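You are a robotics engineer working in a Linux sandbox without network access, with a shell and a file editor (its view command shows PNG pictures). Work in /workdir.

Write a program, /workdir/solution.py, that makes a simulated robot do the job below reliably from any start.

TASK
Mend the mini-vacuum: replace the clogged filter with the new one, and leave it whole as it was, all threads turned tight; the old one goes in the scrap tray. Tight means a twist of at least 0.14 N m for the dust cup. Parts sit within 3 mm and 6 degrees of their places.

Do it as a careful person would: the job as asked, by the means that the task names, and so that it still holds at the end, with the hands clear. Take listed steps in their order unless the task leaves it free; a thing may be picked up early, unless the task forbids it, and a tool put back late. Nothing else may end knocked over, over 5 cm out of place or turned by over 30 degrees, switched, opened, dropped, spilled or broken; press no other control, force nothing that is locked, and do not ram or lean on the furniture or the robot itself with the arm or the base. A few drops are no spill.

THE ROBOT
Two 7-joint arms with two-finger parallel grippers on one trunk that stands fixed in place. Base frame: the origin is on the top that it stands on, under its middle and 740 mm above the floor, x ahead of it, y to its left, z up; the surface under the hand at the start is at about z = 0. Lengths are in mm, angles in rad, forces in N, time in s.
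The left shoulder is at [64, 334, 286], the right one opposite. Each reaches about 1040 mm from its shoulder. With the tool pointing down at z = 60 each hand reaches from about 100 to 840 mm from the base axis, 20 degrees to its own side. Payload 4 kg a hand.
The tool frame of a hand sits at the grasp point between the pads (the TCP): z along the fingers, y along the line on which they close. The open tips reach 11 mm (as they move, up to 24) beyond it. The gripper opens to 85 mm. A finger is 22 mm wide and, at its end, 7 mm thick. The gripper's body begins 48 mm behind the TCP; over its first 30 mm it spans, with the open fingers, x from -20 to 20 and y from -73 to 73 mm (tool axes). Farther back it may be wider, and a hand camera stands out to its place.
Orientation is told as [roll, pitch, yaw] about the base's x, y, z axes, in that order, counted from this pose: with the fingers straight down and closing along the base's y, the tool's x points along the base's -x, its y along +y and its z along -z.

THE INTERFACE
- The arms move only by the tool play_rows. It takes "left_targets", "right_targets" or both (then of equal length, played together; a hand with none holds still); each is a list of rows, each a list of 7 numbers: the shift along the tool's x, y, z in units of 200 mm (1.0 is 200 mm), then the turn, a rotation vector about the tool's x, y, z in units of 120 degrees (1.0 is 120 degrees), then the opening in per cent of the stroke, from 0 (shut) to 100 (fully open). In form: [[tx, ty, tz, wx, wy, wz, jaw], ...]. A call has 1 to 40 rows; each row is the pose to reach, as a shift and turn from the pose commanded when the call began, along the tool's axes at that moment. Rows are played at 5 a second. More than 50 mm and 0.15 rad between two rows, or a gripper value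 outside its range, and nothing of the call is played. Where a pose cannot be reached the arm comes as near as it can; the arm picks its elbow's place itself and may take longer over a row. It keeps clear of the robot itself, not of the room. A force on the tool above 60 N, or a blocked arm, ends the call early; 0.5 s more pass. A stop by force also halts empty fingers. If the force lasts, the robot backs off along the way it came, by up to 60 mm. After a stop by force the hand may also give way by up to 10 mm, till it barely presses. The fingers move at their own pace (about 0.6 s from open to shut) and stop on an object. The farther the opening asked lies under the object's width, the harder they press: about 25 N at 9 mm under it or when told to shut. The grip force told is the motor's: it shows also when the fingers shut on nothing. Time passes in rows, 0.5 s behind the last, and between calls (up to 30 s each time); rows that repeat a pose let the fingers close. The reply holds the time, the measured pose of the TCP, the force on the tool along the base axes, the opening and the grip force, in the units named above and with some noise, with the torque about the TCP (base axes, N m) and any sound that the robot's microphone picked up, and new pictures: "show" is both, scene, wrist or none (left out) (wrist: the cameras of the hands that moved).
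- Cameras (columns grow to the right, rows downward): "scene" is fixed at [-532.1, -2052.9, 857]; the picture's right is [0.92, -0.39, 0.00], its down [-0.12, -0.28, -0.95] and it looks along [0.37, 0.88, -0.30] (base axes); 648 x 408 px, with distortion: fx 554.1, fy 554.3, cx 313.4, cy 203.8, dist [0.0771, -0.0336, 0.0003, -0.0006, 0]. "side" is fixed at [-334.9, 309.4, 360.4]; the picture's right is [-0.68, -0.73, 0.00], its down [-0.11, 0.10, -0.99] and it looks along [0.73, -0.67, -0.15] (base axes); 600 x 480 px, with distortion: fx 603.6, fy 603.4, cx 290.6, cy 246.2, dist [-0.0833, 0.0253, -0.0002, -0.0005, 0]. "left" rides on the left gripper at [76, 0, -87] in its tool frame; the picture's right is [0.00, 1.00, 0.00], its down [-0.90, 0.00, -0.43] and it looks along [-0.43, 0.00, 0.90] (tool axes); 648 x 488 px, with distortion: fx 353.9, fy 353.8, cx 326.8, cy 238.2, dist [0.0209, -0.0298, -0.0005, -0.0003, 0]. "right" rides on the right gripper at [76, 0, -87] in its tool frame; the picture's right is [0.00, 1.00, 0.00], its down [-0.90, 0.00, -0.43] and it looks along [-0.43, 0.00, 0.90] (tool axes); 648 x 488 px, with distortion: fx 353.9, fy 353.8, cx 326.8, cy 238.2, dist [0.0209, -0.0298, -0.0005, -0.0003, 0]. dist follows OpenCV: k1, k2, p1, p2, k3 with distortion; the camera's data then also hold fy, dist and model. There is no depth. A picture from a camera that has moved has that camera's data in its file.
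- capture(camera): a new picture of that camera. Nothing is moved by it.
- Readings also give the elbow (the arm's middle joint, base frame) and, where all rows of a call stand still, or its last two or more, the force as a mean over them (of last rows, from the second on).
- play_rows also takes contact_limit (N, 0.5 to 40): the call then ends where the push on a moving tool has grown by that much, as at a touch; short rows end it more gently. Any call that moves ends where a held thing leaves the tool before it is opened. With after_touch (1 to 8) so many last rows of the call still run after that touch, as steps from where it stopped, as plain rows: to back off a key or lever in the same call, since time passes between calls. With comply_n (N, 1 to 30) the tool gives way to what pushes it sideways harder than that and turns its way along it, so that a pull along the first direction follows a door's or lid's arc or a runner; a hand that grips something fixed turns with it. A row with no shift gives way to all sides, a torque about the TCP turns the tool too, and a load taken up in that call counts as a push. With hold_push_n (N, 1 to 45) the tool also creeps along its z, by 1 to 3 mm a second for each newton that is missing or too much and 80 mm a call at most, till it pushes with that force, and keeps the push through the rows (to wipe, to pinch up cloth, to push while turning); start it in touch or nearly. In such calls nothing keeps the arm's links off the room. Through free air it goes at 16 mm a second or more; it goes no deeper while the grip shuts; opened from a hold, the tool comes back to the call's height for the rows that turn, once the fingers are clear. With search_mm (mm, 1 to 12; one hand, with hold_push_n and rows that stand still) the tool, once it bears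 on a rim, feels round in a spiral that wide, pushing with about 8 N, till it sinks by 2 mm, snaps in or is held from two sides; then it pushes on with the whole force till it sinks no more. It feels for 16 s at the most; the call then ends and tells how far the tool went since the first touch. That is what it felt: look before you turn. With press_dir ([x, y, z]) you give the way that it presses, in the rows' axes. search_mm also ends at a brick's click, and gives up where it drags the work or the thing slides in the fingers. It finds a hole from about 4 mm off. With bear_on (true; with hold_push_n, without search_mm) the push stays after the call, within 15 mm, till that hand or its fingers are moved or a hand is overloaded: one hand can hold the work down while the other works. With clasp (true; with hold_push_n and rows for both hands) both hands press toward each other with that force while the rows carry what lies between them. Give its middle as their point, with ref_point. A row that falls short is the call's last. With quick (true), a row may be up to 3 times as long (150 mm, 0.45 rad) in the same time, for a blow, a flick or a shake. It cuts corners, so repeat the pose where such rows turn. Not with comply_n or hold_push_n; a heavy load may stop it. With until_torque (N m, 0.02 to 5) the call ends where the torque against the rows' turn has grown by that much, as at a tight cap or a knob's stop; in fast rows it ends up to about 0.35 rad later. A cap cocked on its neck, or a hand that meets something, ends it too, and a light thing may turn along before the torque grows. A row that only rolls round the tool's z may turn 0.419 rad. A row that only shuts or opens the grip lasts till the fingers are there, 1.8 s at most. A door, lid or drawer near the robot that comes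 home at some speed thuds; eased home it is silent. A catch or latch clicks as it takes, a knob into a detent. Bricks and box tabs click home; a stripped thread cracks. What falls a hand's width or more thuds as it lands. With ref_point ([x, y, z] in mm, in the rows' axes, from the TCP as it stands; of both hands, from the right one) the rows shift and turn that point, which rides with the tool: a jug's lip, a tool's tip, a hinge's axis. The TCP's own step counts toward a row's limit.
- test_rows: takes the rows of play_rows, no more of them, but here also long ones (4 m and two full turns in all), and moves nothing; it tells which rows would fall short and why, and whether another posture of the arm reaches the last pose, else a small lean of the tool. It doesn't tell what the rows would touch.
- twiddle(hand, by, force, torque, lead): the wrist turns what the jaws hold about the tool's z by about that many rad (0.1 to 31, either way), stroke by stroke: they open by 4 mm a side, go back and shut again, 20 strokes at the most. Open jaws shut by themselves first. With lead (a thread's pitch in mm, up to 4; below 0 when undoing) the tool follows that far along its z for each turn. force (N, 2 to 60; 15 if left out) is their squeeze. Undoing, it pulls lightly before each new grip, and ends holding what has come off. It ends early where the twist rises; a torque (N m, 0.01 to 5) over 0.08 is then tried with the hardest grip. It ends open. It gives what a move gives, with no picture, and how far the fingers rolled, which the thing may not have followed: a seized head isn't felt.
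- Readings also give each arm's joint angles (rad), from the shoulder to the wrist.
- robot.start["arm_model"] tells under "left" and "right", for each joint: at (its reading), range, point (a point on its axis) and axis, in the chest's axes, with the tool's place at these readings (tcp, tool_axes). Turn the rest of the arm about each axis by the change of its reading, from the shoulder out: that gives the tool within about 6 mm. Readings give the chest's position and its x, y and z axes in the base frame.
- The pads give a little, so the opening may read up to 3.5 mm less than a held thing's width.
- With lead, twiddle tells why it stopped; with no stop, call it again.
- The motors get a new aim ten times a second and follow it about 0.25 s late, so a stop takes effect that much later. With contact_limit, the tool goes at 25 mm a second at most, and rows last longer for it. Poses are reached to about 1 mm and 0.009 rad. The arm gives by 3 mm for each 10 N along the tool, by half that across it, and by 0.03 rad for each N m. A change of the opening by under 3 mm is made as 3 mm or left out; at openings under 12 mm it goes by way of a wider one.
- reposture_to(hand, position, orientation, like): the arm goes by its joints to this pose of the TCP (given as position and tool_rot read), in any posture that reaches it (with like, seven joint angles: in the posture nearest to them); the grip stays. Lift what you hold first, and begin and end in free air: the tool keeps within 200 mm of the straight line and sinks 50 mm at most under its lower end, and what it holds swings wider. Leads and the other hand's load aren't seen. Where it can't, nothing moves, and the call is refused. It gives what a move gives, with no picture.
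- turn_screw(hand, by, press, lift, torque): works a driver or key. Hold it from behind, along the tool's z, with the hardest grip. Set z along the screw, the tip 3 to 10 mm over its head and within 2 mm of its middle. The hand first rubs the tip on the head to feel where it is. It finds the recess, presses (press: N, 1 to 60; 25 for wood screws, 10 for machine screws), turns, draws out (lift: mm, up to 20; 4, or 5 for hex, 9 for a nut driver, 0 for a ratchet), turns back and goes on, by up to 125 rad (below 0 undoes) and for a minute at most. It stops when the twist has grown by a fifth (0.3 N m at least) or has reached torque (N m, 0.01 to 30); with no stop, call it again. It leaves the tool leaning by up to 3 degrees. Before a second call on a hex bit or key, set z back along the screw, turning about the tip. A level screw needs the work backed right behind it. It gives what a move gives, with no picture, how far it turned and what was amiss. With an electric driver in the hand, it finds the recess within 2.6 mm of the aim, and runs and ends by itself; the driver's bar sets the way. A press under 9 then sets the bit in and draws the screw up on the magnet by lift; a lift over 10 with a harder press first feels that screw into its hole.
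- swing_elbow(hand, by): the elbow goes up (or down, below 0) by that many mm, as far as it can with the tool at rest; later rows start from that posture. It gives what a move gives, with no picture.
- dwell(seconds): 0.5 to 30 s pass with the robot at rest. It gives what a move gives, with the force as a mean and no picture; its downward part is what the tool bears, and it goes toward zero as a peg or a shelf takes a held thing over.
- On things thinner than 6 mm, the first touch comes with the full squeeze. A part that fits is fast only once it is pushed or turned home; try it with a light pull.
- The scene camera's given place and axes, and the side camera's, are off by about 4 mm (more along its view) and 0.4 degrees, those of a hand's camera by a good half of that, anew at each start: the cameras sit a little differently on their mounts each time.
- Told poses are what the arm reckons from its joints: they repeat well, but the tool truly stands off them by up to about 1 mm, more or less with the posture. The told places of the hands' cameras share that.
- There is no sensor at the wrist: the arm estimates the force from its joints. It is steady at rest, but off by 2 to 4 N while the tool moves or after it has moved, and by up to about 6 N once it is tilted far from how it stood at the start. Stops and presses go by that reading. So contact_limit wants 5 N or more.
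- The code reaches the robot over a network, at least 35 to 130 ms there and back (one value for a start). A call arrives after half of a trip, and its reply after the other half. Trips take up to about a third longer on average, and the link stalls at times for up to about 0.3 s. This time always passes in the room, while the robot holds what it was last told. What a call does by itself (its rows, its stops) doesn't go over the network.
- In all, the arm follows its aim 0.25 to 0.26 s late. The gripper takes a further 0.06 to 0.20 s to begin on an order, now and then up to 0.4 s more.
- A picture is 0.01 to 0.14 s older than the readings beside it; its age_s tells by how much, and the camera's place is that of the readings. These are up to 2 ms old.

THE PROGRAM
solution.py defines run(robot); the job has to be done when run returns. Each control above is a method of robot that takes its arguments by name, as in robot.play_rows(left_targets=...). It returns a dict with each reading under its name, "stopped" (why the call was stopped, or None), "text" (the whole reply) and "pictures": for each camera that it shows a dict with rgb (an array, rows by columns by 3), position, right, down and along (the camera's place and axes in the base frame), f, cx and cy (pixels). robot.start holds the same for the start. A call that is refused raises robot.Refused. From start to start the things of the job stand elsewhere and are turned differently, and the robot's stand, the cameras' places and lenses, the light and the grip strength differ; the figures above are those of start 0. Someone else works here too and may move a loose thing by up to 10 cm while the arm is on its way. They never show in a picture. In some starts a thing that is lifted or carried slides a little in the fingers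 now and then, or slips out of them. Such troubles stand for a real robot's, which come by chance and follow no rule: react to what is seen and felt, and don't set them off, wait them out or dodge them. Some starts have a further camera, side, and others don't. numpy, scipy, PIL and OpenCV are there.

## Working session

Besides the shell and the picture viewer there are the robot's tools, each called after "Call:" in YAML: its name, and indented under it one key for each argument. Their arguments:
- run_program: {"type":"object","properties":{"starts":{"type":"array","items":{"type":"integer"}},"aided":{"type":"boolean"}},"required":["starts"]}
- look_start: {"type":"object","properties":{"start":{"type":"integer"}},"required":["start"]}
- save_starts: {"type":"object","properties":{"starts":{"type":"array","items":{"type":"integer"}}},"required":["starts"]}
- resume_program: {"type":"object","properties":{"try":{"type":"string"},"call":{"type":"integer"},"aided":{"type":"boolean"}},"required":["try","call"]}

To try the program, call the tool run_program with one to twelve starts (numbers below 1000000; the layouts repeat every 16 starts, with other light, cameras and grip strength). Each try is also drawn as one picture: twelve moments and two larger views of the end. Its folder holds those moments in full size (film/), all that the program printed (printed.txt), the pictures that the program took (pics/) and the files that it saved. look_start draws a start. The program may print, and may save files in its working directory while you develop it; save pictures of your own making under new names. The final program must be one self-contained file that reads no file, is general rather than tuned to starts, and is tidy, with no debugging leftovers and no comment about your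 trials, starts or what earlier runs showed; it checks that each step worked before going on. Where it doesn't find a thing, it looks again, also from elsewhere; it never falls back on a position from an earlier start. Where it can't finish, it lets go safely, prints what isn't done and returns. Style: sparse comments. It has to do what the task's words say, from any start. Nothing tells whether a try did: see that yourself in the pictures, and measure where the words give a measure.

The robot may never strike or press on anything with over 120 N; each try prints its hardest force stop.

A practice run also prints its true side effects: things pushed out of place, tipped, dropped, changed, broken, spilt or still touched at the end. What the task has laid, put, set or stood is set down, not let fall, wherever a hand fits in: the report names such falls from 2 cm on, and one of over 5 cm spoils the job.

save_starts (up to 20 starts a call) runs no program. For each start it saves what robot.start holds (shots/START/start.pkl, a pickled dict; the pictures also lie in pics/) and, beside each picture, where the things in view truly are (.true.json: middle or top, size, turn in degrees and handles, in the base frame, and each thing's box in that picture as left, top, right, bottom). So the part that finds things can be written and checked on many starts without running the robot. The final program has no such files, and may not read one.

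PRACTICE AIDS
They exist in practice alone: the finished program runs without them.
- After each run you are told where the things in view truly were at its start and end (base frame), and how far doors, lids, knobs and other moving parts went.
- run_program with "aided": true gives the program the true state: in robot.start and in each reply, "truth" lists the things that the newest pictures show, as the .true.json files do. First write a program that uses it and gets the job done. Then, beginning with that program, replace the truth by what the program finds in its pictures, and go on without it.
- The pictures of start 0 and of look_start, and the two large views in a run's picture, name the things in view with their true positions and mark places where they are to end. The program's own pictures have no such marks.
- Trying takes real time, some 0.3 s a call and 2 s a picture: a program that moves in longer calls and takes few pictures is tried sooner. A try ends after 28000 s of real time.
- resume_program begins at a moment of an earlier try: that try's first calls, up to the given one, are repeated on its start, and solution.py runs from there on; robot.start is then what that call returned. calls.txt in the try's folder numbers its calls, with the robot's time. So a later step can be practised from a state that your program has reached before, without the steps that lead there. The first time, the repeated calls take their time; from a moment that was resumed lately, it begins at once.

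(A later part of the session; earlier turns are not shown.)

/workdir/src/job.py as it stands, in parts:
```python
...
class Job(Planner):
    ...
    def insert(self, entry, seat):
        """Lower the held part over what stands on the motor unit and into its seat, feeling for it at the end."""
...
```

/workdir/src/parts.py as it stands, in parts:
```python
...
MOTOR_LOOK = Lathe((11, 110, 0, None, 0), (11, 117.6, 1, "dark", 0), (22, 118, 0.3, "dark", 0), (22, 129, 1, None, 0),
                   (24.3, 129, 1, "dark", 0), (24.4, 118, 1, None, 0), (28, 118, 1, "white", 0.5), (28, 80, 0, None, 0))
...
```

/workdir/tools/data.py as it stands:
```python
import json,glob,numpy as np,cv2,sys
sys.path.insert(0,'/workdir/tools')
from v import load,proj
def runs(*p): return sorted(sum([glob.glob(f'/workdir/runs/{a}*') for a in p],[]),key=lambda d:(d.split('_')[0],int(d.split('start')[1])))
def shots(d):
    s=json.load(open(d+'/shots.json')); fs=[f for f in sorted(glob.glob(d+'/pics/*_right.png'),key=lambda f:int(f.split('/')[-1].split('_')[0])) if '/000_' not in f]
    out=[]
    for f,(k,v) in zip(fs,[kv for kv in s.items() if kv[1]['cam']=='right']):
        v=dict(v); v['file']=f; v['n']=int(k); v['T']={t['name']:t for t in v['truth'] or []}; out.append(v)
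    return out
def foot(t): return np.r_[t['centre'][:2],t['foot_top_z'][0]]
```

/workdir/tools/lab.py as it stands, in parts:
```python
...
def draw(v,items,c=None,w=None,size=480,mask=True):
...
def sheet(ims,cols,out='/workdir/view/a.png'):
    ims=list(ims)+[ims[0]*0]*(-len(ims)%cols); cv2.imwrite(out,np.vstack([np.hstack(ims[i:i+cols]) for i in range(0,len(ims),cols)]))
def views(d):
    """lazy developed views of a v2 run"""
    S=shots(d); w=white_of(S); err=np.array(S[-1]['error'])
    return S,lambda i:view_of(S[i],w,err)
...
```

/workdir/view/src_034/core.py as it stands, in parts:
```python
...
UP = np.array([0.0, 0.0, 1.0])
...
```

Call:
run_program:
  starts: [200,201,202,203,204,205,206,207,209,211,212,214]
  aided: true

```text
start 200: the program ran to its end; ended at 411 s after 225 calls; force stops 0; side effects: none; picture: runs/038_start200/film.png
truly, at the start (base frame, mm): vacuum motor unit middle [230.0, -200.0, 69.0], turned -90.0 degrees; new filter middle [335.0, -217.0, 30.0], turned 131.0 degrees; dust cup middle [230.0, -200.0, 168.0], turned -90.0 degrees; crevice nozzle middle [230.0, -200.0, 227.0], turned -90.0 degrees; scrap top [249.0, -347.0, 4.0], turned -158.0 degrees; mophead leaflet middle [339.0, -660.0, 133.0], turned -90.0 degrees; green spray head middle [385.0, 9.0, 56.0], turned -90.0 degrees; blue spray head middle [310.0, 9.0, 56.0], turned -90.0 degrees; yellow spray head middle [235.0, 9.0, 56.0], turned -90.0 degrees; vacuum leaflet middle [561.0, -213.0, 133.0], turned -90.0 degrees; scrap tray middle [249.0, -347.0, 15.0], turned -158.0 degrees; peg board middle [310.0, 5.0, 26.0], turned -90.0 degrees; swivel post middle [120.0, -450.0, 28.0], turned 0.0 degrees
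truly, at the end (base frame, mm): vacuum motor unit middle [230.0, -199.0, 69.0], turned -90.0 degrees; new filter middle [230.0, -200.0, 140.0], turned 155.0 degrees; dust cup middle [230.0, -199.0, 168.0], turned -93.0 degrees; crevice nozzle middle [230.0, -199.0, 227.0], turned -93.0 degrees; clogged filter middle [250.0, -345.0, 34.0], turned -95.0 degrees; scrap top [249.0, -347.0, 4.0], turned -158.0 degrees; sprayer leaflet middle [569.0, 250.0, 133.0], turned -90.0 degrees; yellow spray head middle [235.0, 9.0, 56.0], turned -90.0 degrees; dosing cup middle [155.0, -5.0, 28.0], turned -90.0 degrees; blue spray head middle [310.0, 9.0, 56.0], turned -90.0 degrees; scrap tray middle [249.0, -347.0, 15.0], turned -158.0 degrees; green spray head middle [385.0, 9.0, 56.0], turned -90.0 degrees; green screw collar middle [155.0, 70.0, 18.0], turned -90.0 degrees; peg board middle [310.0, 5.0, 26.0], turned -90.0 degrees; swivel post middle [120.0, -450.0, 28.0], turned 0.0 degrees
calls 225 sim 410 real 725 cpu 26  Done:

start 201: the program ran to its end; ended at 408 s after 233 calls; force stops 0; side effects: none; picture: runs/038_start201/film.png
truly, at the start (base frame, mm): vacuum motor unit middle [230.0, -200.0, 69.0], turned -90.0 degrees; new filter middle [309.0, -181.0, 30.0], turned -3.0 degrees; dust cup middle [230.0, -200.0, 168.0], turned -90.0 degrees; crevice nozzle middle [230.0, -200.0, 227.0], turned -90.0 degrees; scrap top [278.0, -350.0, 4.0], turned -124.0 degrees; green spray head middle [385.0, 9.0, 56.0], turned -90.0 degrees; blue spray head middle [310.0, 9.0, 56.0], turned -90.0 degrees; vacuum leaflet middle [546.0, -221.0, 133.0], turned -91.0 degrees; yellow spray head middle [235.0, 9.0, 56.0], turned -90.0 degrees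; peg board middle [310.0, 5.0, 26.0], turned -90.0 degrees; mophead leaflet middle [339.0, -660.0, 133.0], turned -90.0 degrees; sprayer leaflet middle [569.0, 250.0, 133.0], turned -90.0 degrees; scrap tray middle [278.0, -350.0, 15.0], turned -124.0 degrees; swivel post middle [120.0, -450.0, 28.0], turned 0.0 degrees
truly, at the end (base frame, mm): vacuum motor unit middle [230.0, -199.0, 69.0], turned -97.0 degrees; new filter middle [230.0, -199.0, 140.0], turned -28.0 degrees; dust cup middle [230.0, -199.0, 168.0], turned -95.0 degrees; crevice nozzle middle [230.0, -199.0, 227.0], turned -95.0 degrees; clogged filter middle [280.0, -349.0, 34.0], turned -138.0 degrees; scrap top [278.0, -350.0, 4.0], turned -124.0 degrees; sprayer leaflet middle [569.0, 250.0, 133.0], turned -90.0 degrees; yellow spray head middle [235.0, 9.0, 56.0], turned -90.0 degrees; dosing cup middle [155.0, -5.0, 28.0], turned -90.0 degrees; blue spray head middle [310.0, 9.0, 56.0], turned -90.0 degrees; scrap tray middle [278.0, -350.0, 15.0], turned -124.0 degrees; green spray head middle [385.0, 9.0, 56.0], turned -90.0 degrees; green screw collar middle [155.0, 70.0, 18.0], turned -90.0 degrees; peg board middle [310.0, 5.0, 26.0], turned -90.0 degrees; swivel post middle [120.0, -450.0, 28.0], turned 0.0 degrees
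calls 233 sim 408 real 774 cpu 28  Done:

start 202: the program ran to its end; ended at 439 s after 234 calls; force stops 0; side effects: none; picture: runs/038_start202/film.png
truly, at the start (base frame, mm): vacuum motor unit middle [330.0, -300.0, 69.0], turned -90.0 degrees; new filter middle [331.0, -404.0, 30.0], turned 163.0 degrees; dust cup middle [330.0, -300.0, 168.0], turned -90.0 degrees; crevice nozzle middle [330.0, -300.0, 227.0], turned -90.0 degrees; scrap top [183.0, -433.0, 4.0], turned -106.0 degrees; vacuum leaflet middle [649.0, -313.0, 133.0], turned -96.0 degrees; blue spray head middle [410.0, -91.0, 56.0], turned -90.0 degrees; yellow spray head middle [335.0, -91.0, 56.0], turned -90.0 degrees; swivel post middle [220.0, -550.0, 28.0], turned 0.0 degrees; mophead leaflet middle [439.0, -760.0, 133.0], turned -90.0 degrees; green spray head middle [485.0, -91.0, 56.0], turned -90.0 degrees; scrap tray middle [183.0, -433.0, 15.0], turned -106.0 degrees; green screw collar middle [255.0, -30.0, 18.0], turned -90.0 degrees; peg board middle [410.0, -95.0, 26.0], turned -90.0 degrees
truly, at the end (base frame, mm): vacuum motor unit middle [331.0, -300.0, 69.0], turned -89.0 degrees; new filter middle [330.0, -300.0, 140.0], turned -135.0 degrees; dust cup middle [331.0, -300.0, 168.0], turned -92.0 degrees; crevice nozzle middle [331.0, -300.0, 227.0], turned -92.0 degrees; clogged filter middle [186.0, -434.0, 34.0], turned -132.0 degrees; scrap top [183.0, -433.0, 4.0], turned -106.0 degrees; yellow spray head middle [335.0, -91.0, 56.0], turned -90.0 degrees; blue spray head middle [410.0, -91.0, 56.0], turned -90.0 degrees; dosing cup middle [255.0, -105.0, 28.0], turned -90.0 degrees; sprayer leaflet middle [669.0, 150.0, 133.0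], turned -90.0 degrees; green spray head middle [485.0, -91.0, 56.0], turned -90.0 degrees; green screw collar middle [255.0, -30.0, 18.0], turned -90.0 degrees; peg board middle [410.0, -95.0, 26.0], turned -90.0 degrees; yellow bottle middle [500.0, 360.0, 61.0], turned -90.0 degrees; scrap tray middle [183.0, -433.0, 15.0], turned -106.0 degrees; green bottle middle [420.0, 360.0, 61.0], turned -90.0 degrees
calls 234 sim 439 real 762 cpu 32  Done:

start 203: the program ran to its end; ended at 405 s after 227 calls; force stops 0; side effects: none; picture: runs/038_start203/film.png
truly, at the start (base frame, mm): vacuum motor unit middle [330.0, -250.0, 69.0], turned -90.0 degrees; new filter middle [172.0, -246.0, 30.0], turned 139.0 degrees; dust cup middle [330.0, -250.0, 168.0], turned -90.0 degrees; crevice nozzle middle [330.0, -250.0, 227.0], turned -90.0 degrees; scrap top [283.0, -381.0, 4.0], turned -100.0 degrees; mophead leaflet middle [439.0, -710.0, 133.0], turned -90.0 degrees; swivel post middle [220.0, -500.0, 28.0], turned 0.0 degrees; blue spray head middle [410.0, -41.0, 56.0], turned -90.0 degrees; yellow spray head middle [335.0, -41.0, 56.0], turned -90.0 degrees; scrap tray middle [283.0, -381.0, 15.0], turned -100.0 degrees; green spray head middle [485.0, -41.0, 56.0], turned -90.0 degrees; cloth gripper middle [140.0, -500.0, 8.0], turned -90.0 degrees; mop frame middle [190.0, -695.0, 24.0], turned -90.0 degrees; peg board middle [410.0, -45.0, 26.0], turned -90.0 degrees; dosing cup middle [255.0, -55.0, 28.0], turned -90.0 degrees; green screw collar middle [255.0, 20.0, 18.0], turned -90.0 degrees
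truly, at the end (base frame, mm): vacuum motor unit middle [330.0, -249.0, 69.0], turned -92.0 degrees; new filter middle [331.0, -250.0, 140.0], turned 114.0 degrees; dust cup middle [330.0, -249.0, 168.0], turned -94.0 degrees; crevice nozzle middle [330.0, -249.0, 227.0], turned -94.0 degrees; clogged filter middle [284.0, -382.0, 34.0], turned -120.0 degrees; scrap top [283.0, -381.0, 4.0], turned -100.0 degrees; yellow spray head middle [335.0, -41.0, 56.0], turned -90.0 degrees; sprayer leaflet middle [669.0, 200.0, 133.0], turned -90.0 degrees; blue spray head middle [410.0, -41.0, 56.0], turned -90.0 degrees; dosing cup middle [255.0, -55.0, 28.0], turned -90.0 degrees; scrap tray middle [283.0, -381.0, 15.0], turned -100.0 degrees; green spray head middle [485.0, -41.0, 56.0], turned -90.0 degrees; green screw collar middle [255.0, 20.0, 18.0], turned -90.0 degrees; peg board middle [410.0, -45.0, 26.0], turned -90.0 degrees; yellow bottle middle [500.0, 410.0, 61.0], turned -90.0 degrees
calls 227 sim 404 real 771 cpu 28  Done:

start 204: the program ran to its end; ended at 1073 s after 516 calls; force stops 0; side effects: none; picture: runs/038_start204/film.png
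truly, at the start (base frame, mm): vacuum motor unit middle [330.0, -200.0, 69.0], turned -90.0 degrees; new filter middle [189.0, -360.0, 30.0], turned -156.0 degrees; dust cup middle [330.0, -200.0, 168.0], turned -90.0 degrees; crevice nozzle middle [330.0, -200.0, 227.0], turned -90.0 degrees; scrap top [299.0, -335.0, 4.0], turned -98.0 degrees; mophead leaflet middle [439.0, -660.0, 133.0], turned -90.0 degrees; swivel post middle [220.0, -450.0, 28.0], turned 0.0 degrees; blue spray head middle [410.0, 9.0, 56.0], turned -90.0 degrees; yellow spray head middle [335.0, 9.0, 56.0], turned -90.0 degrees; scrap tray middle [299.0, -335.0, 15.0], turned -98.0 degrees; green spray head middle [485.0, 9.0, 56.0], turned -90.0 degrees; mop frame middle [190.0, -645.0, 24.0], turned -90.0 degrees; cloth gripper middle [140.0, -450.0, 8.0], turned -90.0 degrees; dosing cup middle [255.0, -5.0, 28.0], turned -90.0 degrees; peg board middle [410.0, 5.0, 26.0], turned -90.0 degrees
truly, at the end (base frame, mm): vacuum motor unit middle [330.0, -200.0, 69.0], turned -89.0 degrees; new filter middle [330.0, -200.0, 140.0], turned -86.0 degrees; dust cup middle [330.0, -200.0, 168.0], turned -93.0 degrees; crevice nozzle middle [330.0, -200.0, 227.0], turned -93.0 degrees; clogged filter middle [316.0, -335.0, 34.0], turned -121.0 degrees; scrap top [299.0, -335.0, 4.0], turned -98.0 degrees; yellow spray head middle [335.0, 9.0, 56.0], turned -90.0 degrees; sprayer leaflet middle [669.0, 250.0, 133.0], turned -90.0 degrees; blue spray head middle [410.0, 9.0, 56.0], turned -90.0 degrees; dosing cup middle [255.0, -5.0, 28.0], turned -90.0 degrees; scrap tray middle [299.0, -335.0, 15.0], turned -98.0 degrees; green spray head middle [485.0, 9.0, 56.0], turned -90.0 degrees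; green screw collar middle [255.0, 70.0, 18.0], turned -90.0 degrees; peg board middle [410.0, 5.0, 26.0], turned -90.0 degrees
calls 516 sim 1073 real 1605 cpu 74  the foam sleeve is not in its seat. | the new filter is not in its seat. | the new filter does not go home. | the foam sleeve is not in its seat. | the new filter is not in its seat. | Done:

start 205: the program ran to its end; ended at 405 s after 227 calls; force stops 0; side effects: none; picture: runs/038_start205/film.png
truly, at the start (base frame, mm): vacuum motor unit middle [280.0, -250.0, 69.0], turned -90.0 degrees; new filter middle [340.0, -195.0, 30.0], turned -22.0 degrees; dust cup middle [280.0, -250.0, 168.0], turned -90.0 degrees; crevice nozzle middle [280.0, -250.0, 227.0], turned -90.0 degrees; scrap top [411.0, -343.0, 4.0], turned -88.0 degrees; mophead leaflet middle [389.0, -710.0, 133.0], turned -90.0 degrees; blue spray head middle [360.0, -41.0, 56.0], turned -90.0 degrees; scrap tray middle [411.0, -343.0, 15.0], turned -88.0 degrees; green spray head middle [435.0, -41.0, 56.0], turned -90.0 degrees; yellow spray head middle [285.0, -41.0, 56.0], turned -90.0 degrees; vacuum leaflet middle [597.0, -267.0, 133.0], turned -89.0 degrees; peg board middle [360.0, -45.0, 26.0], turned -90.0 degrees
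truly, at the end (base frame, mm): vacuum motor unit middle [280.0, -249.0, 69.0], turned -94.0 degrees; new filter middle [280.0, -249.0, 140.0], turned -15.0 degrees; dust cup middle [280.0, -249.0, 168.0], turned -95.0 degrees; crevice nozzle middle [280.0, -249.0, 227.0], turned -95.0 degrees; clogged filter middle [411.0, -342.0, 34.0], turned -132.0 degrees; scrap top [411.0, -343.0, 4.0], turned -88.0 degrees; yellow spray head middle [285.0, -41.0, 56.0], turned -90.0 degrees; sprayer leaflet middle [619.0, 200.0, 133.0], turned -90.0 degrees; blue spray head middle [360.0, -41.0, 56.0], turned -90.0 degrees; dosing cup middle [205.0, -55.0, 28.0], turned -90.0 degrees; green spray head middle [435.0, -41.0, 56.0], turned -90.0 degrees; green screw collar middle [205.0, 20.0, 18.0], turned -90.0 degrees; peg board middle [360.0, -45.0, 26.0], turned -90.0 degrees; scrap tray middle [411.0, -343.0, 15.0], turned -88.0 degrees
calls 227 sim 405 real 743 cpu 30  Done:

start 206: the program ran to its end; ended at 452 s after 234 calls; force stops 0; side effects: none; picture: runs/038_start206/film.png
truly, at the start (base frame, mm): vacuum motor unit middle [230.0, -200.0, 69.0], turned -90.0 degrees; new filter middle [102.0, -176.0, 30.0], turned -139.0 degrees; dust cup middle [230.0, -200.0, 168.0], turned -90.0 degrees; crevice nozzle middle [230.0, -200.0, 227.0], turned -90.0 degrees; scrap top [255.0, -326.0, 4.0], turned 166.0 degrees; light switch rocker middle [685.0, -650.0, 453.0], turned to 7.0 degrees (shut -7.0, open 7.0); green spray head middle [385.0, 9.0, 56.0], turned -90.0 degrees; blue spray head middle [310.0, 9.0, 56.0], turned -90.0 degrees; mophead leaflet middle [339.0, -660.0, 133.0], turned -90.0 degrees; yellow spray head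 middle [235.0, 9.0, 56.0], turned -90.0 degrees; vacuum leaflet middle [559.0, -306.0, 133.0], turned -93.0 degrees; peg board middle [310.0, 5.0, 26.0], turned -90.0 degrees; sprayer leaflet middle [569.0, 250.0, 133.0], turned -90.0 degrees
truly, at the end (base frame, mm): vacuum motor unit middle [230.0, -200.0, 69.0], turned -84.0 degrees; new filter middle [231.0, -200.0, 140.0], turned -174.0 degrees; dust cup middle [230.0, -200.0, 168.0], turned -86.0 degrees; crevice nozzle middle [230.0, -200.0, 227.0], turned -86.0 degrees; clogged filter middle [256.0, -327.0, 34.0], turned -77.0 degrees; scrap top [254.0, -326.0, 4.0], turned 166.0 degrees; sprayer leaflet middle [569.0, 250.0, 133.0], turned -90.0 degrees; yellow spray head middle [235.0, 9.0, 56.0], turned -90.0 degrees; dosing cup middle [155.0, -5.0, 28.0], turned -90.0 degrees; blue spray head middle [310.0, 9.0, 56.0], turned -90.0 degrees; scrap tray middle [254.0, -326.0, 15.0], turned 166.0 degrees; green spray head middle [385.0, 9.0, 56.0], turned -90.0 degrees; green screw collar middle [155.0, 70.0, 18.0], turned -90.0 degrees; peg board middle [310.0, 5.0, 26.0], turned -90.0 degrees
truly, parts that move: light switch rocker turns from -7 (shut) to 7 (open) degrees: 7 at the start, 7 to 7 on the way, 7 at the end
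calls 234 sim 452 real 859 cpu 28  something is in the way of the foam sleeve. | Done:

start 207: the program ran to its end; ended at 411 s after 225 calls; force stops 0; side effects: none; picture: runs/038_start207/film.png
truly, at the start (base frame, mm): vacuum motor unit middle [280.0, -200.0, 69.0], turned -90.0 degrees; new filter middle [159.0, -286.0, 30.0], turned 150.0 degrees; dust cup middle [280.0, -200.0, 168.0], turned -90.0 degrees; crevice nozzle middle [280.0, -200.0, 227.0], turned -90.0 degrees; scrap top [376.0, -353.0, 4.0], turned -67.0 degrees; mophead leaflet middle [389.0, -660.0, 133.0], turned -90.0 degrees; scrap tray middle [376.0, -353.0, 15.0], turned -67.0 degrees; swivel post middle [170.0, -450.0, 28.0], turned 0.0 degrees; blue spray head middle [360.0, 9.0, 56.0], turned -90.0 degrees; green spray head middle [435.0, 9.0, 56.0], turned -90.0 degrees; yellow spray head middle [285.0, 9.0, 56.0], turned -90.0 degrees; light switch rocker middle [735.0, -650.0, 453.0], turned to 7.0 degrees (shut -7.0, open 7.0); mop frame middle [140.0, -645.0, 24.0], turned -90.0 degrees; cloth gripper middle [90.0, -450.0, 8.0], turned -90.0 degrees; peg board middle [360.0, 5.0, 26.0], turned -90.0 degrees
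truly, at the end (base frame, mm): vacuum motor unit middle [279.0, -199.0, 69.0], turned -92.0 degrees; new filter middle [279.0, -200.0, 140.0], turned -176.0 degrees; dust cup middle [279.0, -199.0, 168.0], turned -94.0 degrees; crevice nozzle middle [279.0, -199.0, 227.0], turned -94.0 degrees; clogged filter middle [375.0, -353.0, 34.0], turned -127.0 degrees; scrap top [376.0, -353.0, 4.0], turned -67.0 degrees; sprayer leaflet middle [619.0, 250.0, 133.0], turned -90.0 degrees; yellow spray head middle [285.0, 9.0, 56.0], turned -90.0 degrees; dosing cup middle [205.0, -5.0, 28.0], turned -90.0 degrees; blue spray head middle [360.0, 9.0, 56.0], turned -90.0 degrees; green spray head middle [435.0, 9.0, 56.0], turned -90.0 degrees; green screw collar middle [205.0, 70.0, 18.0], turned -90.0 degrees; peg board middle [360.0, 5.0, 26.0], turned -90.0 degrees; scrap tray middle [376.0, -353.0, 15.0], turned -67.0 degrees
truly, parts that move: light switch rocker turns from -7 (shut) to 7 (open) degrees: 7 at the start, 7 to 7 on the way, 7 at the end
calls 225 sim 411 real 746 cpu 27  Done:

start 209: the program ran to its end; ended at 431 s after 229 calls; force stops 0; side effects: none; picture: runs/038_start209/film.png
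truly, at the start (base frame, mm): vacuum motor unit middle [280.0, -200.0, 69.0], turned -90.0 degrees; new filter middle [310.0, -80.0, 30.0], turned -118.0 degrees; dust cup middle [280.0, -200.0, 168.0], turned -90.0 degrees; crevice nozzle middle [280.0, -200.0, 227.0], turned -90.0 degrees; scrap top [249.0, -328.0, 4.0], turned -89.0 degrees; mophead leaflet middle [389.0, -660.0, 133.0], turned -90.0 degrees; green spray head middle [435.0, 9.0, 56.0], turned -90.0 degrees; blue spray head middle [360.0, 9.0, 56.0], turned -90.0 degrees; yellow spray head middle [285.0, 9.0, 56.0], turned -90.0 degrees; vacuum leaflet middle [605.0, -192.0, 133.0], turned -90.0 degrees; peg board middle [360.0, 5.0, 26.0], turned -90.0 degrees; swivel post middle [170.0, -450.0, 28.0], turned 0.0 degrees; mop frame middle [140.0, -645.0, 24.0], turned -90.0 degrees; sprayer leaflet middle [619.0, 250.0, 133.0], turned -90.0 degrees; dosing cup middle [205.0, -5.0, 28.0], turned -90.0 degrees; scrap tray middle [249.0, -328.0, 15.0], turned -89.0 degrees
truly, at the end (base frame, mm): vacuum motor unit middle [279.0, -199.0, 69.0], turned -91.0 degrees; new filter middle [279.0, -199.0, 140.0], turned -178.0 degrees; dust cup middle [279.0, -199.0, 168.0], turned -93.0 degrees; crevice nozzle middle [279.0, -199.0, 227.0], turned -93.0 degrees; clogged filter middle [250.0, -327.0, 34.0], turned -96.0 degrees; scrap top [249.0, -328.0, 4.0], turned -89.0 degrees; yellow spray head middle [285.0, 9.0, 56.0], turned -90.0 degrees; sprayer leaflet middle [619.0, 250.0, 133.0], turned -90.0 degrees; dosing cup middle [205.0, -5.0, 28.0], turned -90.0 degrees; blue spray head middle [360.0, 9.0, 56.0], turned -90.0 degrees; scrap tray middle [249.0, -328.0, 15.0], turned -89.0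 degrees; green spray head middle [435.0, 9.0, 56.0], turned -90.0 degrees; green screw collar middle [205.0, 70.0, 18.0], turned -90.0 degrees; peg board middle [360.0, 5.0, 26.0], turned -90.0 degrees
calls 229 sim 431 real 762 cpu 30  Done:

start 211: the program ran to its end; ended at 523 s after 291 calls; force stops 0; side effects: none; picture: runs/038_start211/film.png
truly, at the start (base frame, mm): vacuum motor unit middle [230.0, -200.0, 69.0], turned -90.0 degrees; new filter middle [155.0, -143.0, 30.0], turned 159.0 degrees; dust cup middle [230.0, -200.0, 168.0], turned -90.0 degrees; crevice nozzle middle [230.0, -200.0, 227.0], turned -90.0 degrees; scrap top [279.0, -344.0, 4.0], turned -59.0 degrees; green spray head middle [385.0, 9.0, 56.0], turned -90.0 degrees; mophead leaflet middle [339.0, -660.0, 133.0], turned -90.0 degrees; blue spray head middle [310.0, 9.0, 56.0], turned -90.0 degrees; light switch rocker middle [685.0, -650.0, 453.0], turned to 7.0 degrees (shut -7.0, open 7.0); vacuum leaflet middle [556.0, -226.0, 133.0], turned -92.0 degrees; scrap tray middle [279.0, -344.0, 15.0], turned -59.0 degrees; yellow spray head middle [235.0, 9.0, 56.0], turned -90.0 degrees; peg board middle [310.0, 5.0, 26.0], turned -90.0 degrees; swivel post middle [120.0, -450.0, 28.0], turned 0.0 degrees; sprayer leaflet middle [569.0, 250.0, 133.0], turned -90.0 degrees
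truly, at the end (base frame, mm): vacuum motor unit middle [231.0, -200.0, 69.0], turned -90.0 degrees; dust cup middle [231.0, -200.0, 168.0], turned -92.0 degrees; crevice nozzle middle [231.0, -200.0, 227.0], turned -92.0 degrees; clogged filter middle [281.0, -343.0, 34.0], turned -120.0 degrees; scrap top [279.0, -344.0, 4.0], turned -59.0 degrees; sprayer leaflet middle [569.0, 250.0, 133.0], turned -90.0 degrees; yellow spray head middle [235.0, 9.0, 56.0], turned -90.0 degrees; dosing cup middle [155.0, -5.0, 28.0], turned -90.0 degrees; blue spray head middle [310.0, 9.0, 56.0], turned -90.0 degrees; scrap tray middle [279.0, -344.0, 15.0], turned -59.0 degrees; green spray head middle [385.0, 9.0, 56.0], turned -90.0 degrees; green screw collar middle [155.0, 70.0, 18.0], turned -90.0 degrees; peg board middle [310.0, 5.0, 26.0], turned -90.0 degrees
truly, parts that move: light switch rocker turns from -7 (shut) to 7 (open) degrees: 7 at the start, 7 to 7 on the way, 7 at the end
calls 291 sim 523 real 860 cpu 62  the mesh shroud is not where it was. | the mesh shroud is not where it was. | Done:

start 212: the program ran to its end; ended at 419 s after 224 calls; force stops 0; side effects: none; picture: runs/038_start212/film.png
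truly, at the start (base frame, mm): vacuum motor unit middle [280.0, -200.0, 69.0], turned -90.0 degrees; new filter middle [184.0, -147.0, 30.0], turned 19.0 degrees; dust cup middle [280.0, -200.0, 168.0], turned -90.0 degrees; crevice nozzle middle [280.0, -200.0, 227.0], turned -90.0 degrees; scrap top [229.0, -332.0, 4.0], turned -114.0 degrees; mophead leaflet middle [389.0, -660.0, 133.0], turned -90.0 degrees; blue spray head middle [360.0, 9.0, 56.0], turned -90.0 degrees; green spray head middle [435.0, 9.0, 56.0], turned -90.0 degrees; yellow spray head middle [285.0, 9.0, 56.0], turned -90.0 degrees; swivel post middle [170.0, -450.0, 28.0], turned 0.0 degrees; peg board middle [360.0, 5.0, 26.0], turned -90.0 degrees
truly, at the end (base frame, mm): vacuum motor unit middle [280.0, -201.0, 69.0], turned -89.0 degrees; new filter middle [280.0, -200.0, 140.0], turned -47.0 degrees; dust cup middle [280.0, -201.0, 168.0], turned -88.0 degrees; crevice nozzle middle [280.0, -201.0, 227.0], turned -88.0 degrees; clogged filter middle [232.0, -331.0, 34.0], turned -138.0 degrees; scrap top [229.0, -332.0, 4.0], turned -114.0 degrees; sprayer leaflet middle [619.0, 250.0, 133.0], turned -90.0 degrees; scrap tray middle [229.0, -332.0, 15.0], turned -114.0 degrees; swivel post middle [170.0, -450.0, 28.0], turned 0.0 degrees; yellow spray head middle [285.0, 9.0, 56.0], turned -90.0 degrees; green spray head middle [435.0, 9.0, 56.0], turned -90.0 degrees; blue spray head middle [360.0, 9.0, 56.0], turned -90.0 degrees; vacuum leaflet middle [585.0, -197.0, 133.0], turned -93.0 degrees; dosing cup middle [205.0, -5.0, 28.0], turned -90.0 degrees
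calls 224 sim 419 real 734 cpu 29  Done:

start 214: the program ran to its end; ended at 422 s after 229 calls; force stops 0; side effects: none; picture: runs/038_start214/film.png
truly, at the start (base frame, mm): vacuum motor unit middle [330.0, -200.0, 69.0], turned -90.0 degrees; new filter middle [188.0, -392.0, 30.0], turned 53.0 degrees; dust cup middle [330.0, -200.0, 168.0], turned -90.0 degrees; crevice nozzle middle [330.0, -200.0, 227.0], turned -90.0 degrees; scrap top [330.0, -357.0, 4.0], turned -95.0 degrees; mophead leaflet middle [439.0, -660.0, 133.0], turned -90.0 degrees; blue spray head middle [410.0, 9.0, 56.0], turned -90.0 degrees; yellow spray head middle [335.0, 9.0, 56.0], turned -90.0 degrees; green spray head middle [485.0, 9.0, 56.0], turned -90.0 degrees; scrap tray middle [330.0, -357.0, 15.0], turned -95.0 degrees; swivel post middle [220.0, -450.0, 28.0], turned 0.0 degrees; dosing cup middle [255.0, -5.0, 28.0], turned -90.0 degrees; peg board middle [410.0, 5.0, 26.0], turned -90.0 degrees
truly, at the end (base frame, mm): vacuum motor unit middle [331.0, -200.0, 69.0], turned -90.0 degrees; new filter middle [330.0, -200.0, 140.0], turned 164.0 degrees; dust cup middle [331.0, -200.0, 168.0], turned -93.0 degrees; crevice nozzle middle [331.0, -200.0, 227.0], turned -93.0 degrees; clogged filter middle [330.0, -358.0, 34.0], turned -145.0 degrees; scrap top [330.0, -358.0, 4.0], turned -95.0 degrees; yellow spray head middle [335.0, 9.0, 56.0], turned -90.0 degrees; sprayer leaflet middle [669.0, 250.0, 133.0], turned -90.0 degrees; blue spray head middle [410.0, 9.0, 56.0], turned -90.0 degrees; dosing cup middle [255.0, -5.0, 28.0], turned -90.0 degrees; green spray head middle [485.0, 9.0, 56.0], turned -90.0 degrees; scrap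 tray middle [330.0, -358.0, 15.0], turned -95.0 degrees; green screw collar middle [255.0, 70.0, 18.0], turned -90.0 degrees; peg board middle [410.0, 5.0, 26.0], turned -90.0 degrees
calls 229 sim 422 real 783 cpu 30  Done:
```

```bash
cd /workdir; cat > tools/ev.sh <<'EOF'
#!/bin/bash
# ev.sh RUN FROM [COUNT]: compact log
sed -E 's/ q7 [-0-9.]+//; s/stopped in row//; s/\((right|left) hand\)//; s/ r\[[^]]*\]//; s/ ff[0-9.]+//' /workdir/runs/$1/log.txt | tail -n +$2 | head -${3:-40} | cut -c1-${4:-150}
EOF
chmod +x tools/ev.sh; grep -nE "^Try|   insert|   find" runs/038_start204/log.txt | cut -c1-130 | head -50; for s in 206 211; do grep -nE "^Try" runs/038_start$s/log.txt; done
```

```text
22:   find new filter True table at[190.3 -358.5 0.0] err[1.3 1.5 0.0] t0
142:   insert new filter True off 0.1 0.0 -0.9
174:   insert foam sleeve True off 0.5 0.3 0.1
185:Trying again: the mesh shroud is not where it was.
201:   find mesh shroud True table at[463.7 -231.0 0.0] err[1.7 1.0 0.0] t0
219:Trying again: the foam sleeve is not in its seat.
247:Trying again: the new filter is not in its seat.
279:   insert new filter False off 0.2 -0.1 7.3
292:   insert new filter False off -0.1 1.5 7.3
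305:   insert new filter False off -1.8 -1.5 6.8
309:Trying again: the new filter does not go home.
342:   insert new filter False off -1.7 0.2 6.7
355:   insert new filter True off -3.9 -4.1 -0.9
386:   insert foam sleeve True off -0.1 0.1 0.2
413:   insert mesh shroud False off 0.3 -1.6 10.1
427:   insert mesh shroud False off -0.8 -0.1 10.2
436:Trying again: the foam sleeve is not in its seat.
464:Trying again: the new filter is not in its seat.
494:   insert new filter True off -0.0 0.2 -1.1
524:   insert foam sleeve False off -8.1 -3.8 46.8
539:   insert foam sleeve True off 1.2 -0.5 0.6
566:   insert mesh shroud False off 0.0 1.8 7.5
579:   insert mesh shroud True off -3.0 -1.3 1.8
604:   insert dust cup True off 0.4 0.2 2.3
96:Trying again: something is in the way of the foam sleeve.
220:Trying again: the mesh shroud is not where it was.
262:Trying again: the mesh shroud is not where it was.
```

```bash
cd /workdir && tools/ev.sh 038_start204 176 145 160 | grep -vE "travel<|comes_free|rise<|approach<grasp p"
```

```text
153 PIC#37 fit_on<advance foam sleeve [330, -199, 140] y-81 t0
   locate foam sleeve 0.89 stand at[331.7 -198.1 118.0] err[1.7 0.9 0.0] t0
156 PIC#38 approach<grasp 
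   locate mesh shroud 0.97 table at[467.2 -143.9 0.0] err[0.2 1.1 0.0] t0
158 PIC#39 approach<grasp mesh shroud [462, -232, 30] y-78 t0
   locate mesh shroud 0.05 None at[467.2 -143.9 0.0] err[5.2 88.1 0.0] t0
Trying again: the mesh shroud is not where it was.
159 t270 R  grip<recover p[467.7 -144.0 84.1] F[-0.8 -1.1 0.2] o61.6
163 PIC#40 overview<rounds 
166 PIC#41 overview<rounds 
169 PIC#42 overview<rounds 
172 PIC#43 overview<rounds 
   search 39015 0.77 300.9 -332.0 0.0 | 0.13 0.99 0.00
   search 9762 0.78 463.7 -231.0 0.0 | 0.00 0.00 1.00
   search 9762 0.20 477.8 -221.9 60.0 | 0.00 0.00 -1.00
   search 76224 0.28 502.7 -233.0 21.5 | -1.00 0.02 0.00
   search 20000 0.00 False
   find mesh shroud True table at[463.7 -231.0 0.0] err[1.7 1.0 0.0] t0
175 PIC#44 approach<grasp 
   locate mesh shroud 0.91 table at[463.4 -231.7 0.0] err[1.4 0.3 0.0] t0
177 PIC#45 approach<grasp 
   locate mesh shroud 0.64 table at[463.4 -231.3 0.0] err[1.4 0.7 0.0] t0
179 t308 R  grip<grasp p[463.2 -230.7 41.5] F[0.0 -1.0 0.5] o42.4
182 PIC#46 watch_held<lift mesh shroud [462, -232, 116] y-78 t0
   held mesh shroud 0.48 0.48 0.47 0.49 in[-0.7 0.0 42.0] slant0.1 hand at[462.8 -231.3 85.2] ax[-0.01 -0.00 1.00] err[0.7 0.7 -0.8] t0
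185 PIC#47 watch_held<fit_on mesh shroud [294, -215, 238] y-99 t0
   held mesh shroud 0.20 0.43 0.42 0.28 in[-0.5 0.0 37.3] slant0.9 hand at[294.6 -214.5 207.2] ax[-0.01 -0.00 1.00] err[0.2 0.4 -0.8] t0
   locate foam sleeve 0.87 perched at[331.1 -197.9 119.1] err[1.1 1.1 1.1] t0
   seat 0.42 0.87 None None
Trying again: the foam sleeve is not in its seat.
188 PIC#48 watch_held<put mesh shroud [162, -40, 116] y-111 t0
   held mesh shroud 0.38 0.38 0.38 0.32 in[-0.6 -0.0 37.3] slant0.9 hand at[161.2 -39.0 84.8] err[-1.1 1.0 -1.2] t0
189 t325 R  lower<put p[162.7 -39.8 49.6] F[-0.6 -0.1 0.7] o42.0
190 t327 R  lower<put p[163.0 -39.6 36.3] F[0.3 -1.1 1.5] o42.0  9 : TOUCH
   lower True off 0.6 0.1 -1.0
191 t328 R  grip<let_go p[163.1 -39.6 36.3] F[0.4 -0.8 1.0] o61.2
193 PIC#49 put<set_aside mesh shroud [163, -40, 30] y-111 t0
   locate mesh shroud 0.85 table at[163.0 -39.5 0.0] err[-0.0 0.5 0.0] t0
196 PIC#50 approach<grasp 
   locate foam sleeve 0.92 stand at[332.2 -197.8 118.0] err[2.2 1.2 0.0] t0
198 PIC#51 approach<grasp 
   locate foam sleeve 0.86 perched at[331.4 -198.2 118.0] err[1.4 0.8 0.0] t0
200 t341 R  grip<grasp p[330.8 -198.2 155.7] F[-1.0 -1.5 1.1] o34.4
203 PIC#52 watch_held<lift foam sleeve [330, -199, 227] y-81 t0
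   held foam sleeve 0.92 0.92 in[-0.5 0.1 38.0] slant-0.9 hand at[331.2 -198.5 204.5] ax[0.01 0.01 1.00] err[1.5 0.7 -0.5] t0
206 PIC#53 watch_held<fit_on foam sleeve [302, -207, 225] y-81 t1
   held foam sleeve 0.93 0.93 in[-0.5 0.1 38.0] slant-0.9 hand at[302.3 -205.6 202.8] ax[-0.00 0.00 1.00] err[0.2 1.5 -0.2] t1
   locate new filter 0.72 perched at[329.9 -198.4 110.4] err[-0.1 0.6 0.4] t0
   seat 0.72 None None
Trying again: the new filter is not in its seat.
209 PIC#54 watch_held<put foam sleeve [454, -111, 107] y-45 t1
   held foam sleeve 0.91 0.91 in[-0.4 0.0 37.9] slant-0.9 hand at[454.5 -109.8 85.0] ax[-0.00 -0.00 1.00] err[0.5 1.2 -0.0] t1
210 t354 R  lower<put p[455.0 -110.1 49.4] F[-1.4 0.1 0.8] o34.4
211 t356 R  lower<put p[455.1 -109.9 37.8] F[-1.3 -1.1 0.6] o34.4  9 : TOUCH
   lower True off -0.0 0.2 -0.1
212 t358 R  grip<let_go p[455.1 -109.7 37.8] F[-1.6 -0.7 -0.4] o53.6
214 PIC#55 put<set_aside foam sleeve [455, -110, 22] y-45 t0
   locate foam sleeve 1.22 table at[455.4 -109.3 0.0] err[0.4 0.7 0.0] t0
217 PIC#56 approach<grasp 
   locate new filter 0.85 perched at[329.9 -198.4 110.4] err[-0.1 0.6 0.4] t0
219 PIC#57 approach<grasp 
   locate new filter 0.74 perched at[330.5 -198.5 110.4] err[0.5 0.5 0.4] t0
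221 t369 R  grip<grasp p[329.8 -198.5 160.1] F[-0.7 -0.7 -0.9] o25.6
224 PIC#58 watch_held<lift new filter [329, -199, 226] y-122 t0
   held new filter 0.63 0.63 0.39 0.62 in[-0.4 0.1 50.5] slant0.3 hand at[329.6 -198.6 195.2] ax[-0.01 -0.00 1.00] err[0.4 0.3 -0.8] t0
227 PIC#59 watch_held<fit_on new filter [309, -203, 225] y-122 t0
   held new filter 0.63 0.64 0.41 0.63 in[-1.0 -0.0 50.9] slant0.2 hand at[308.6 -202.4 194.3] err[-0.5 0.7 -0.7] t0
   seat 0.38 333.3 -191.9 0.0 0.0
228 t376 R  insert<fit_on p[334.4 -191.1 245.6] F[-1.7 -0.9 0.7] o25.6
229 t379 R  insert<fit_on p[334.2 -191.5 179.5] F[-0.5 -2.2 -0.1] o25.6
230 t381 R  insert<fit_on p[334.9 -190.9 167.9] F[-0.1 -1.5 0.6] o25.6  7 : TOUCH
231 t398 R  insert<fit_on p[335.9 -191.4 167.8] F[-1.8 -1.7 5.9] o25.6 the right tool went since the first touch: [0.9, -0.1, 0.0]
232 t415 R  insert<fit_on p[334.3 -191.4 168.2] F[0.4 -3.6 8.0] o25.6 the right tool went since the first touch: [-1.6, 0.0, 0.2]
   insert new filter False off 0.2 -0.1 7.3
234 PIC#60 watch_held<fit_on new filter [332, -192, 223] y-122 t0
   held new filter 0.63 0.63 0.56 0.63 in[-1.4 0.1 51.1] slant0.0 hand at[331.3 -191.6 191.3] ax[-0.00 -0.00 1.00] err[-0.7 0.4 -1.7] t0
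237 PIC#61 watch_held<fit_on new filter [310, -203, 226] y-122 t0
   held new filter 0.64 0.64 0.40 0.54 in[-1.1 0.1 50.9] slant0.1 hand at[309.7 -202.2 194.9] ax[-0.00 -0.00 1.00] err[-0.4 0.7 -1.1] t0
   seat 0.36 333.3 -191.9 0.0 0.0
238 t421 R  insert<fit_on p[334.9 -190.8 245.5] F[-0.1 -1.3 -0.6] o25.6
239 t424 R  insert<fit_on p[334.7 -191.2 179.6] F[0.7 -2.6 1.2] o25.6
240 t426 R  insert<fit_on p[335.0 -190.7 167.7] F[-0.5 -1.9 0.6] o25.6  7 : TOUCH
241 t443 R  insert<fit_on p[334.9 -189.9 168.2] F[-2.9 -1.9 9.6] o25.6 the right tool went since the first touch: [-0.1, 0.9, 0.3]
242 t460 R  insert<fit_on p[334.5 -189.4 168.2] F[-0.1 -3.4 8.5] o25.6 the right tool went since the first touch: [-0.3, 0.7, 0.2]
   insert new filter False off -0.1 1.5 7.3
244 PIC#62 watch_held<fit_on new filter [333, -190, 223] y-123 t0
   held new filter 0.63 0.64 0.50 0.62 in[-1.3 0.1 50.9] slant0.1 hand at[332.2 -189.5 192.2] ax[0.00 0.00 1.00] err[-0.6 0.5 -0.8] t0
247 PIC#63 watch_held<fit_on new filter [310, -204, 226] y-122 t0
   held new filter 0.63 0.63 0.40 0.60 in[-1.4 0.1 51.1] slant0.1 hand at[309.5 -203.2 194.2] ax[-0.01 0.00 1.00] err[-0.8 0.8 -1.8] t0
   seat 0.38 333.3 -191.9 0.0 0.0
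248 t466 R  insert<fit_on p[335.0 -190.7 246.1] F[-1.8 -2.2 -1.3] o25.6
249 t469 R  insert<fit_on p[335.1 -190.8 180.0] F[0.3 -1.0 -0.3] o25.6
250 t471 R  insert<fit_on p[335.0 -190.8 167.9] F[0.7 -2.2 1.4] o25.6  7 : TOUCH
251 t488 R  insert<fit_on p[335.1 -190.9 168.4] F[-3.5 -2.1 6.5] o25.6 the right tool went since the first touch: [-0.1, -0.5, 0.6]
252 t505 R  insert<fit_on p[332.0 -192.5 167.9] F[0.7 -3.7 5.8] o25.6 the right tool went since the first touch: [-3.2, -1.2, -0.4]
   insert new filter False off -1.8 -1.5 6.8
254 PIC#64 watch_held<fit_on new filter [329, -193, 223] y-123 t1
   held new filter 0.62 0.62 0.44 0.62 in[-1.3 0.1 51.0] slant0.2 hand at[329.4 -191.9 191.7] ax[-0.01 -0.01 1.00] err[0.2 0.8 -1.3] t1
Trying again: the new filter does not go home.
258 PIC#65 watch_held<put new filter [245, -110, 114] y-38 t0
   held new filter 0.69 0.70 0.70 0.66 in[-1.1 0.0 53.2] slant0.1 hand at[244.9 -109.8 83.1] ax[-0.00 -0.00 1.00] err[-0.1 0.2 -0.9] t0
259 t517 R  lower<put p[245.2 -108.9 65.3] F[0.1 -1.5 -0.1] o25.6
260 t519 R  lower<put p[244.2 -108.5 52.2] F[-1.5 -0.5 0.3] o25.6  8 : TOUCH
   lower True off -0.6 0.2 -1.0
261 t521 R  grip<let_go p[245.1 -109.0 52.2] F[-1.0 -0.2 -0.1] o44.4
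263 PIC#66 put<set_aside new filter [245, -110, 30] y-38 t0
   locate new filter 0.67 table at[245.3 -109.5 0.0] err[0.3 0.5 0.0] t0
```

```bash
cd /workdir && grep -h "   seat" runs/038_start*/log.txt | awk '{printf "%s/%s ", $2, ($3~/^[01]\./?$3:"")}' | cut -c1-900; echo; cat > /tmp/t.py <<'EOF'
import sys; sys.path.insert(0,'/workdir/tools')
from lab import *
S,V=views('/workdir/runs/038_start204')
ims=[]
for k in (47,59,28):
    v=V(k); t=S[k]['T']['vacuum motor unit']['centre']; print(k,S[k]['who'],t)
    ims.append(draw(v,[(MOTOR_LOOK,[t[0],t[1],0],UP)],[t[0],t[1],135],110,440))
sheet(ims,3)
EOF
python3 /tmp/t.py
```

```text
0.48/ 0.73/ 0.36/0.84 0.47/ 0.55/ 0.76/ 0.70/ 0.54/0.86 0.45/ 0.56/ 0.79/ 0.73/ 0.46/0.88 0.53/ 0.65/ 0.78/ 0.49/0.82 0.57/ 0.64/ 0.73/ 0.42/0.87 0.72/ 0.38/ 0.36/ 0.38/ 0.42/ 0.41/ 0.75/ 0.38/0.88 0.43/0.77 0.35/0.74 0.71/ 0.58/ 0.75/ 0.67/ 0.42/0.84 0.37/0.72 0.71/ 0.51/ 0.79/ 0.74/0.76 0.56/ 0.66/ 0.71/ 0.34/0.84 0.61/ 0.69/ 0.74/ 0.56/0.81 0.41/ 0.49/ 0.75/ 0.46/0.88 0.64/ 0.67/ 0.77/ 0.39/0.84 0.32/ 0.36/ 0.48/ 0.67/ 0.73/ 0.61/0.79 0.49/ 0.68/ 0.75/ 0.56/0.76 0.58/ 

47 watch_held<fit_on [329.0, -199.0, 69.0]
59 watch_held<fit_on [329.0, -199.0, 69.0]
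28 approach<grasp [329.0, -199.0, 69.0]
```

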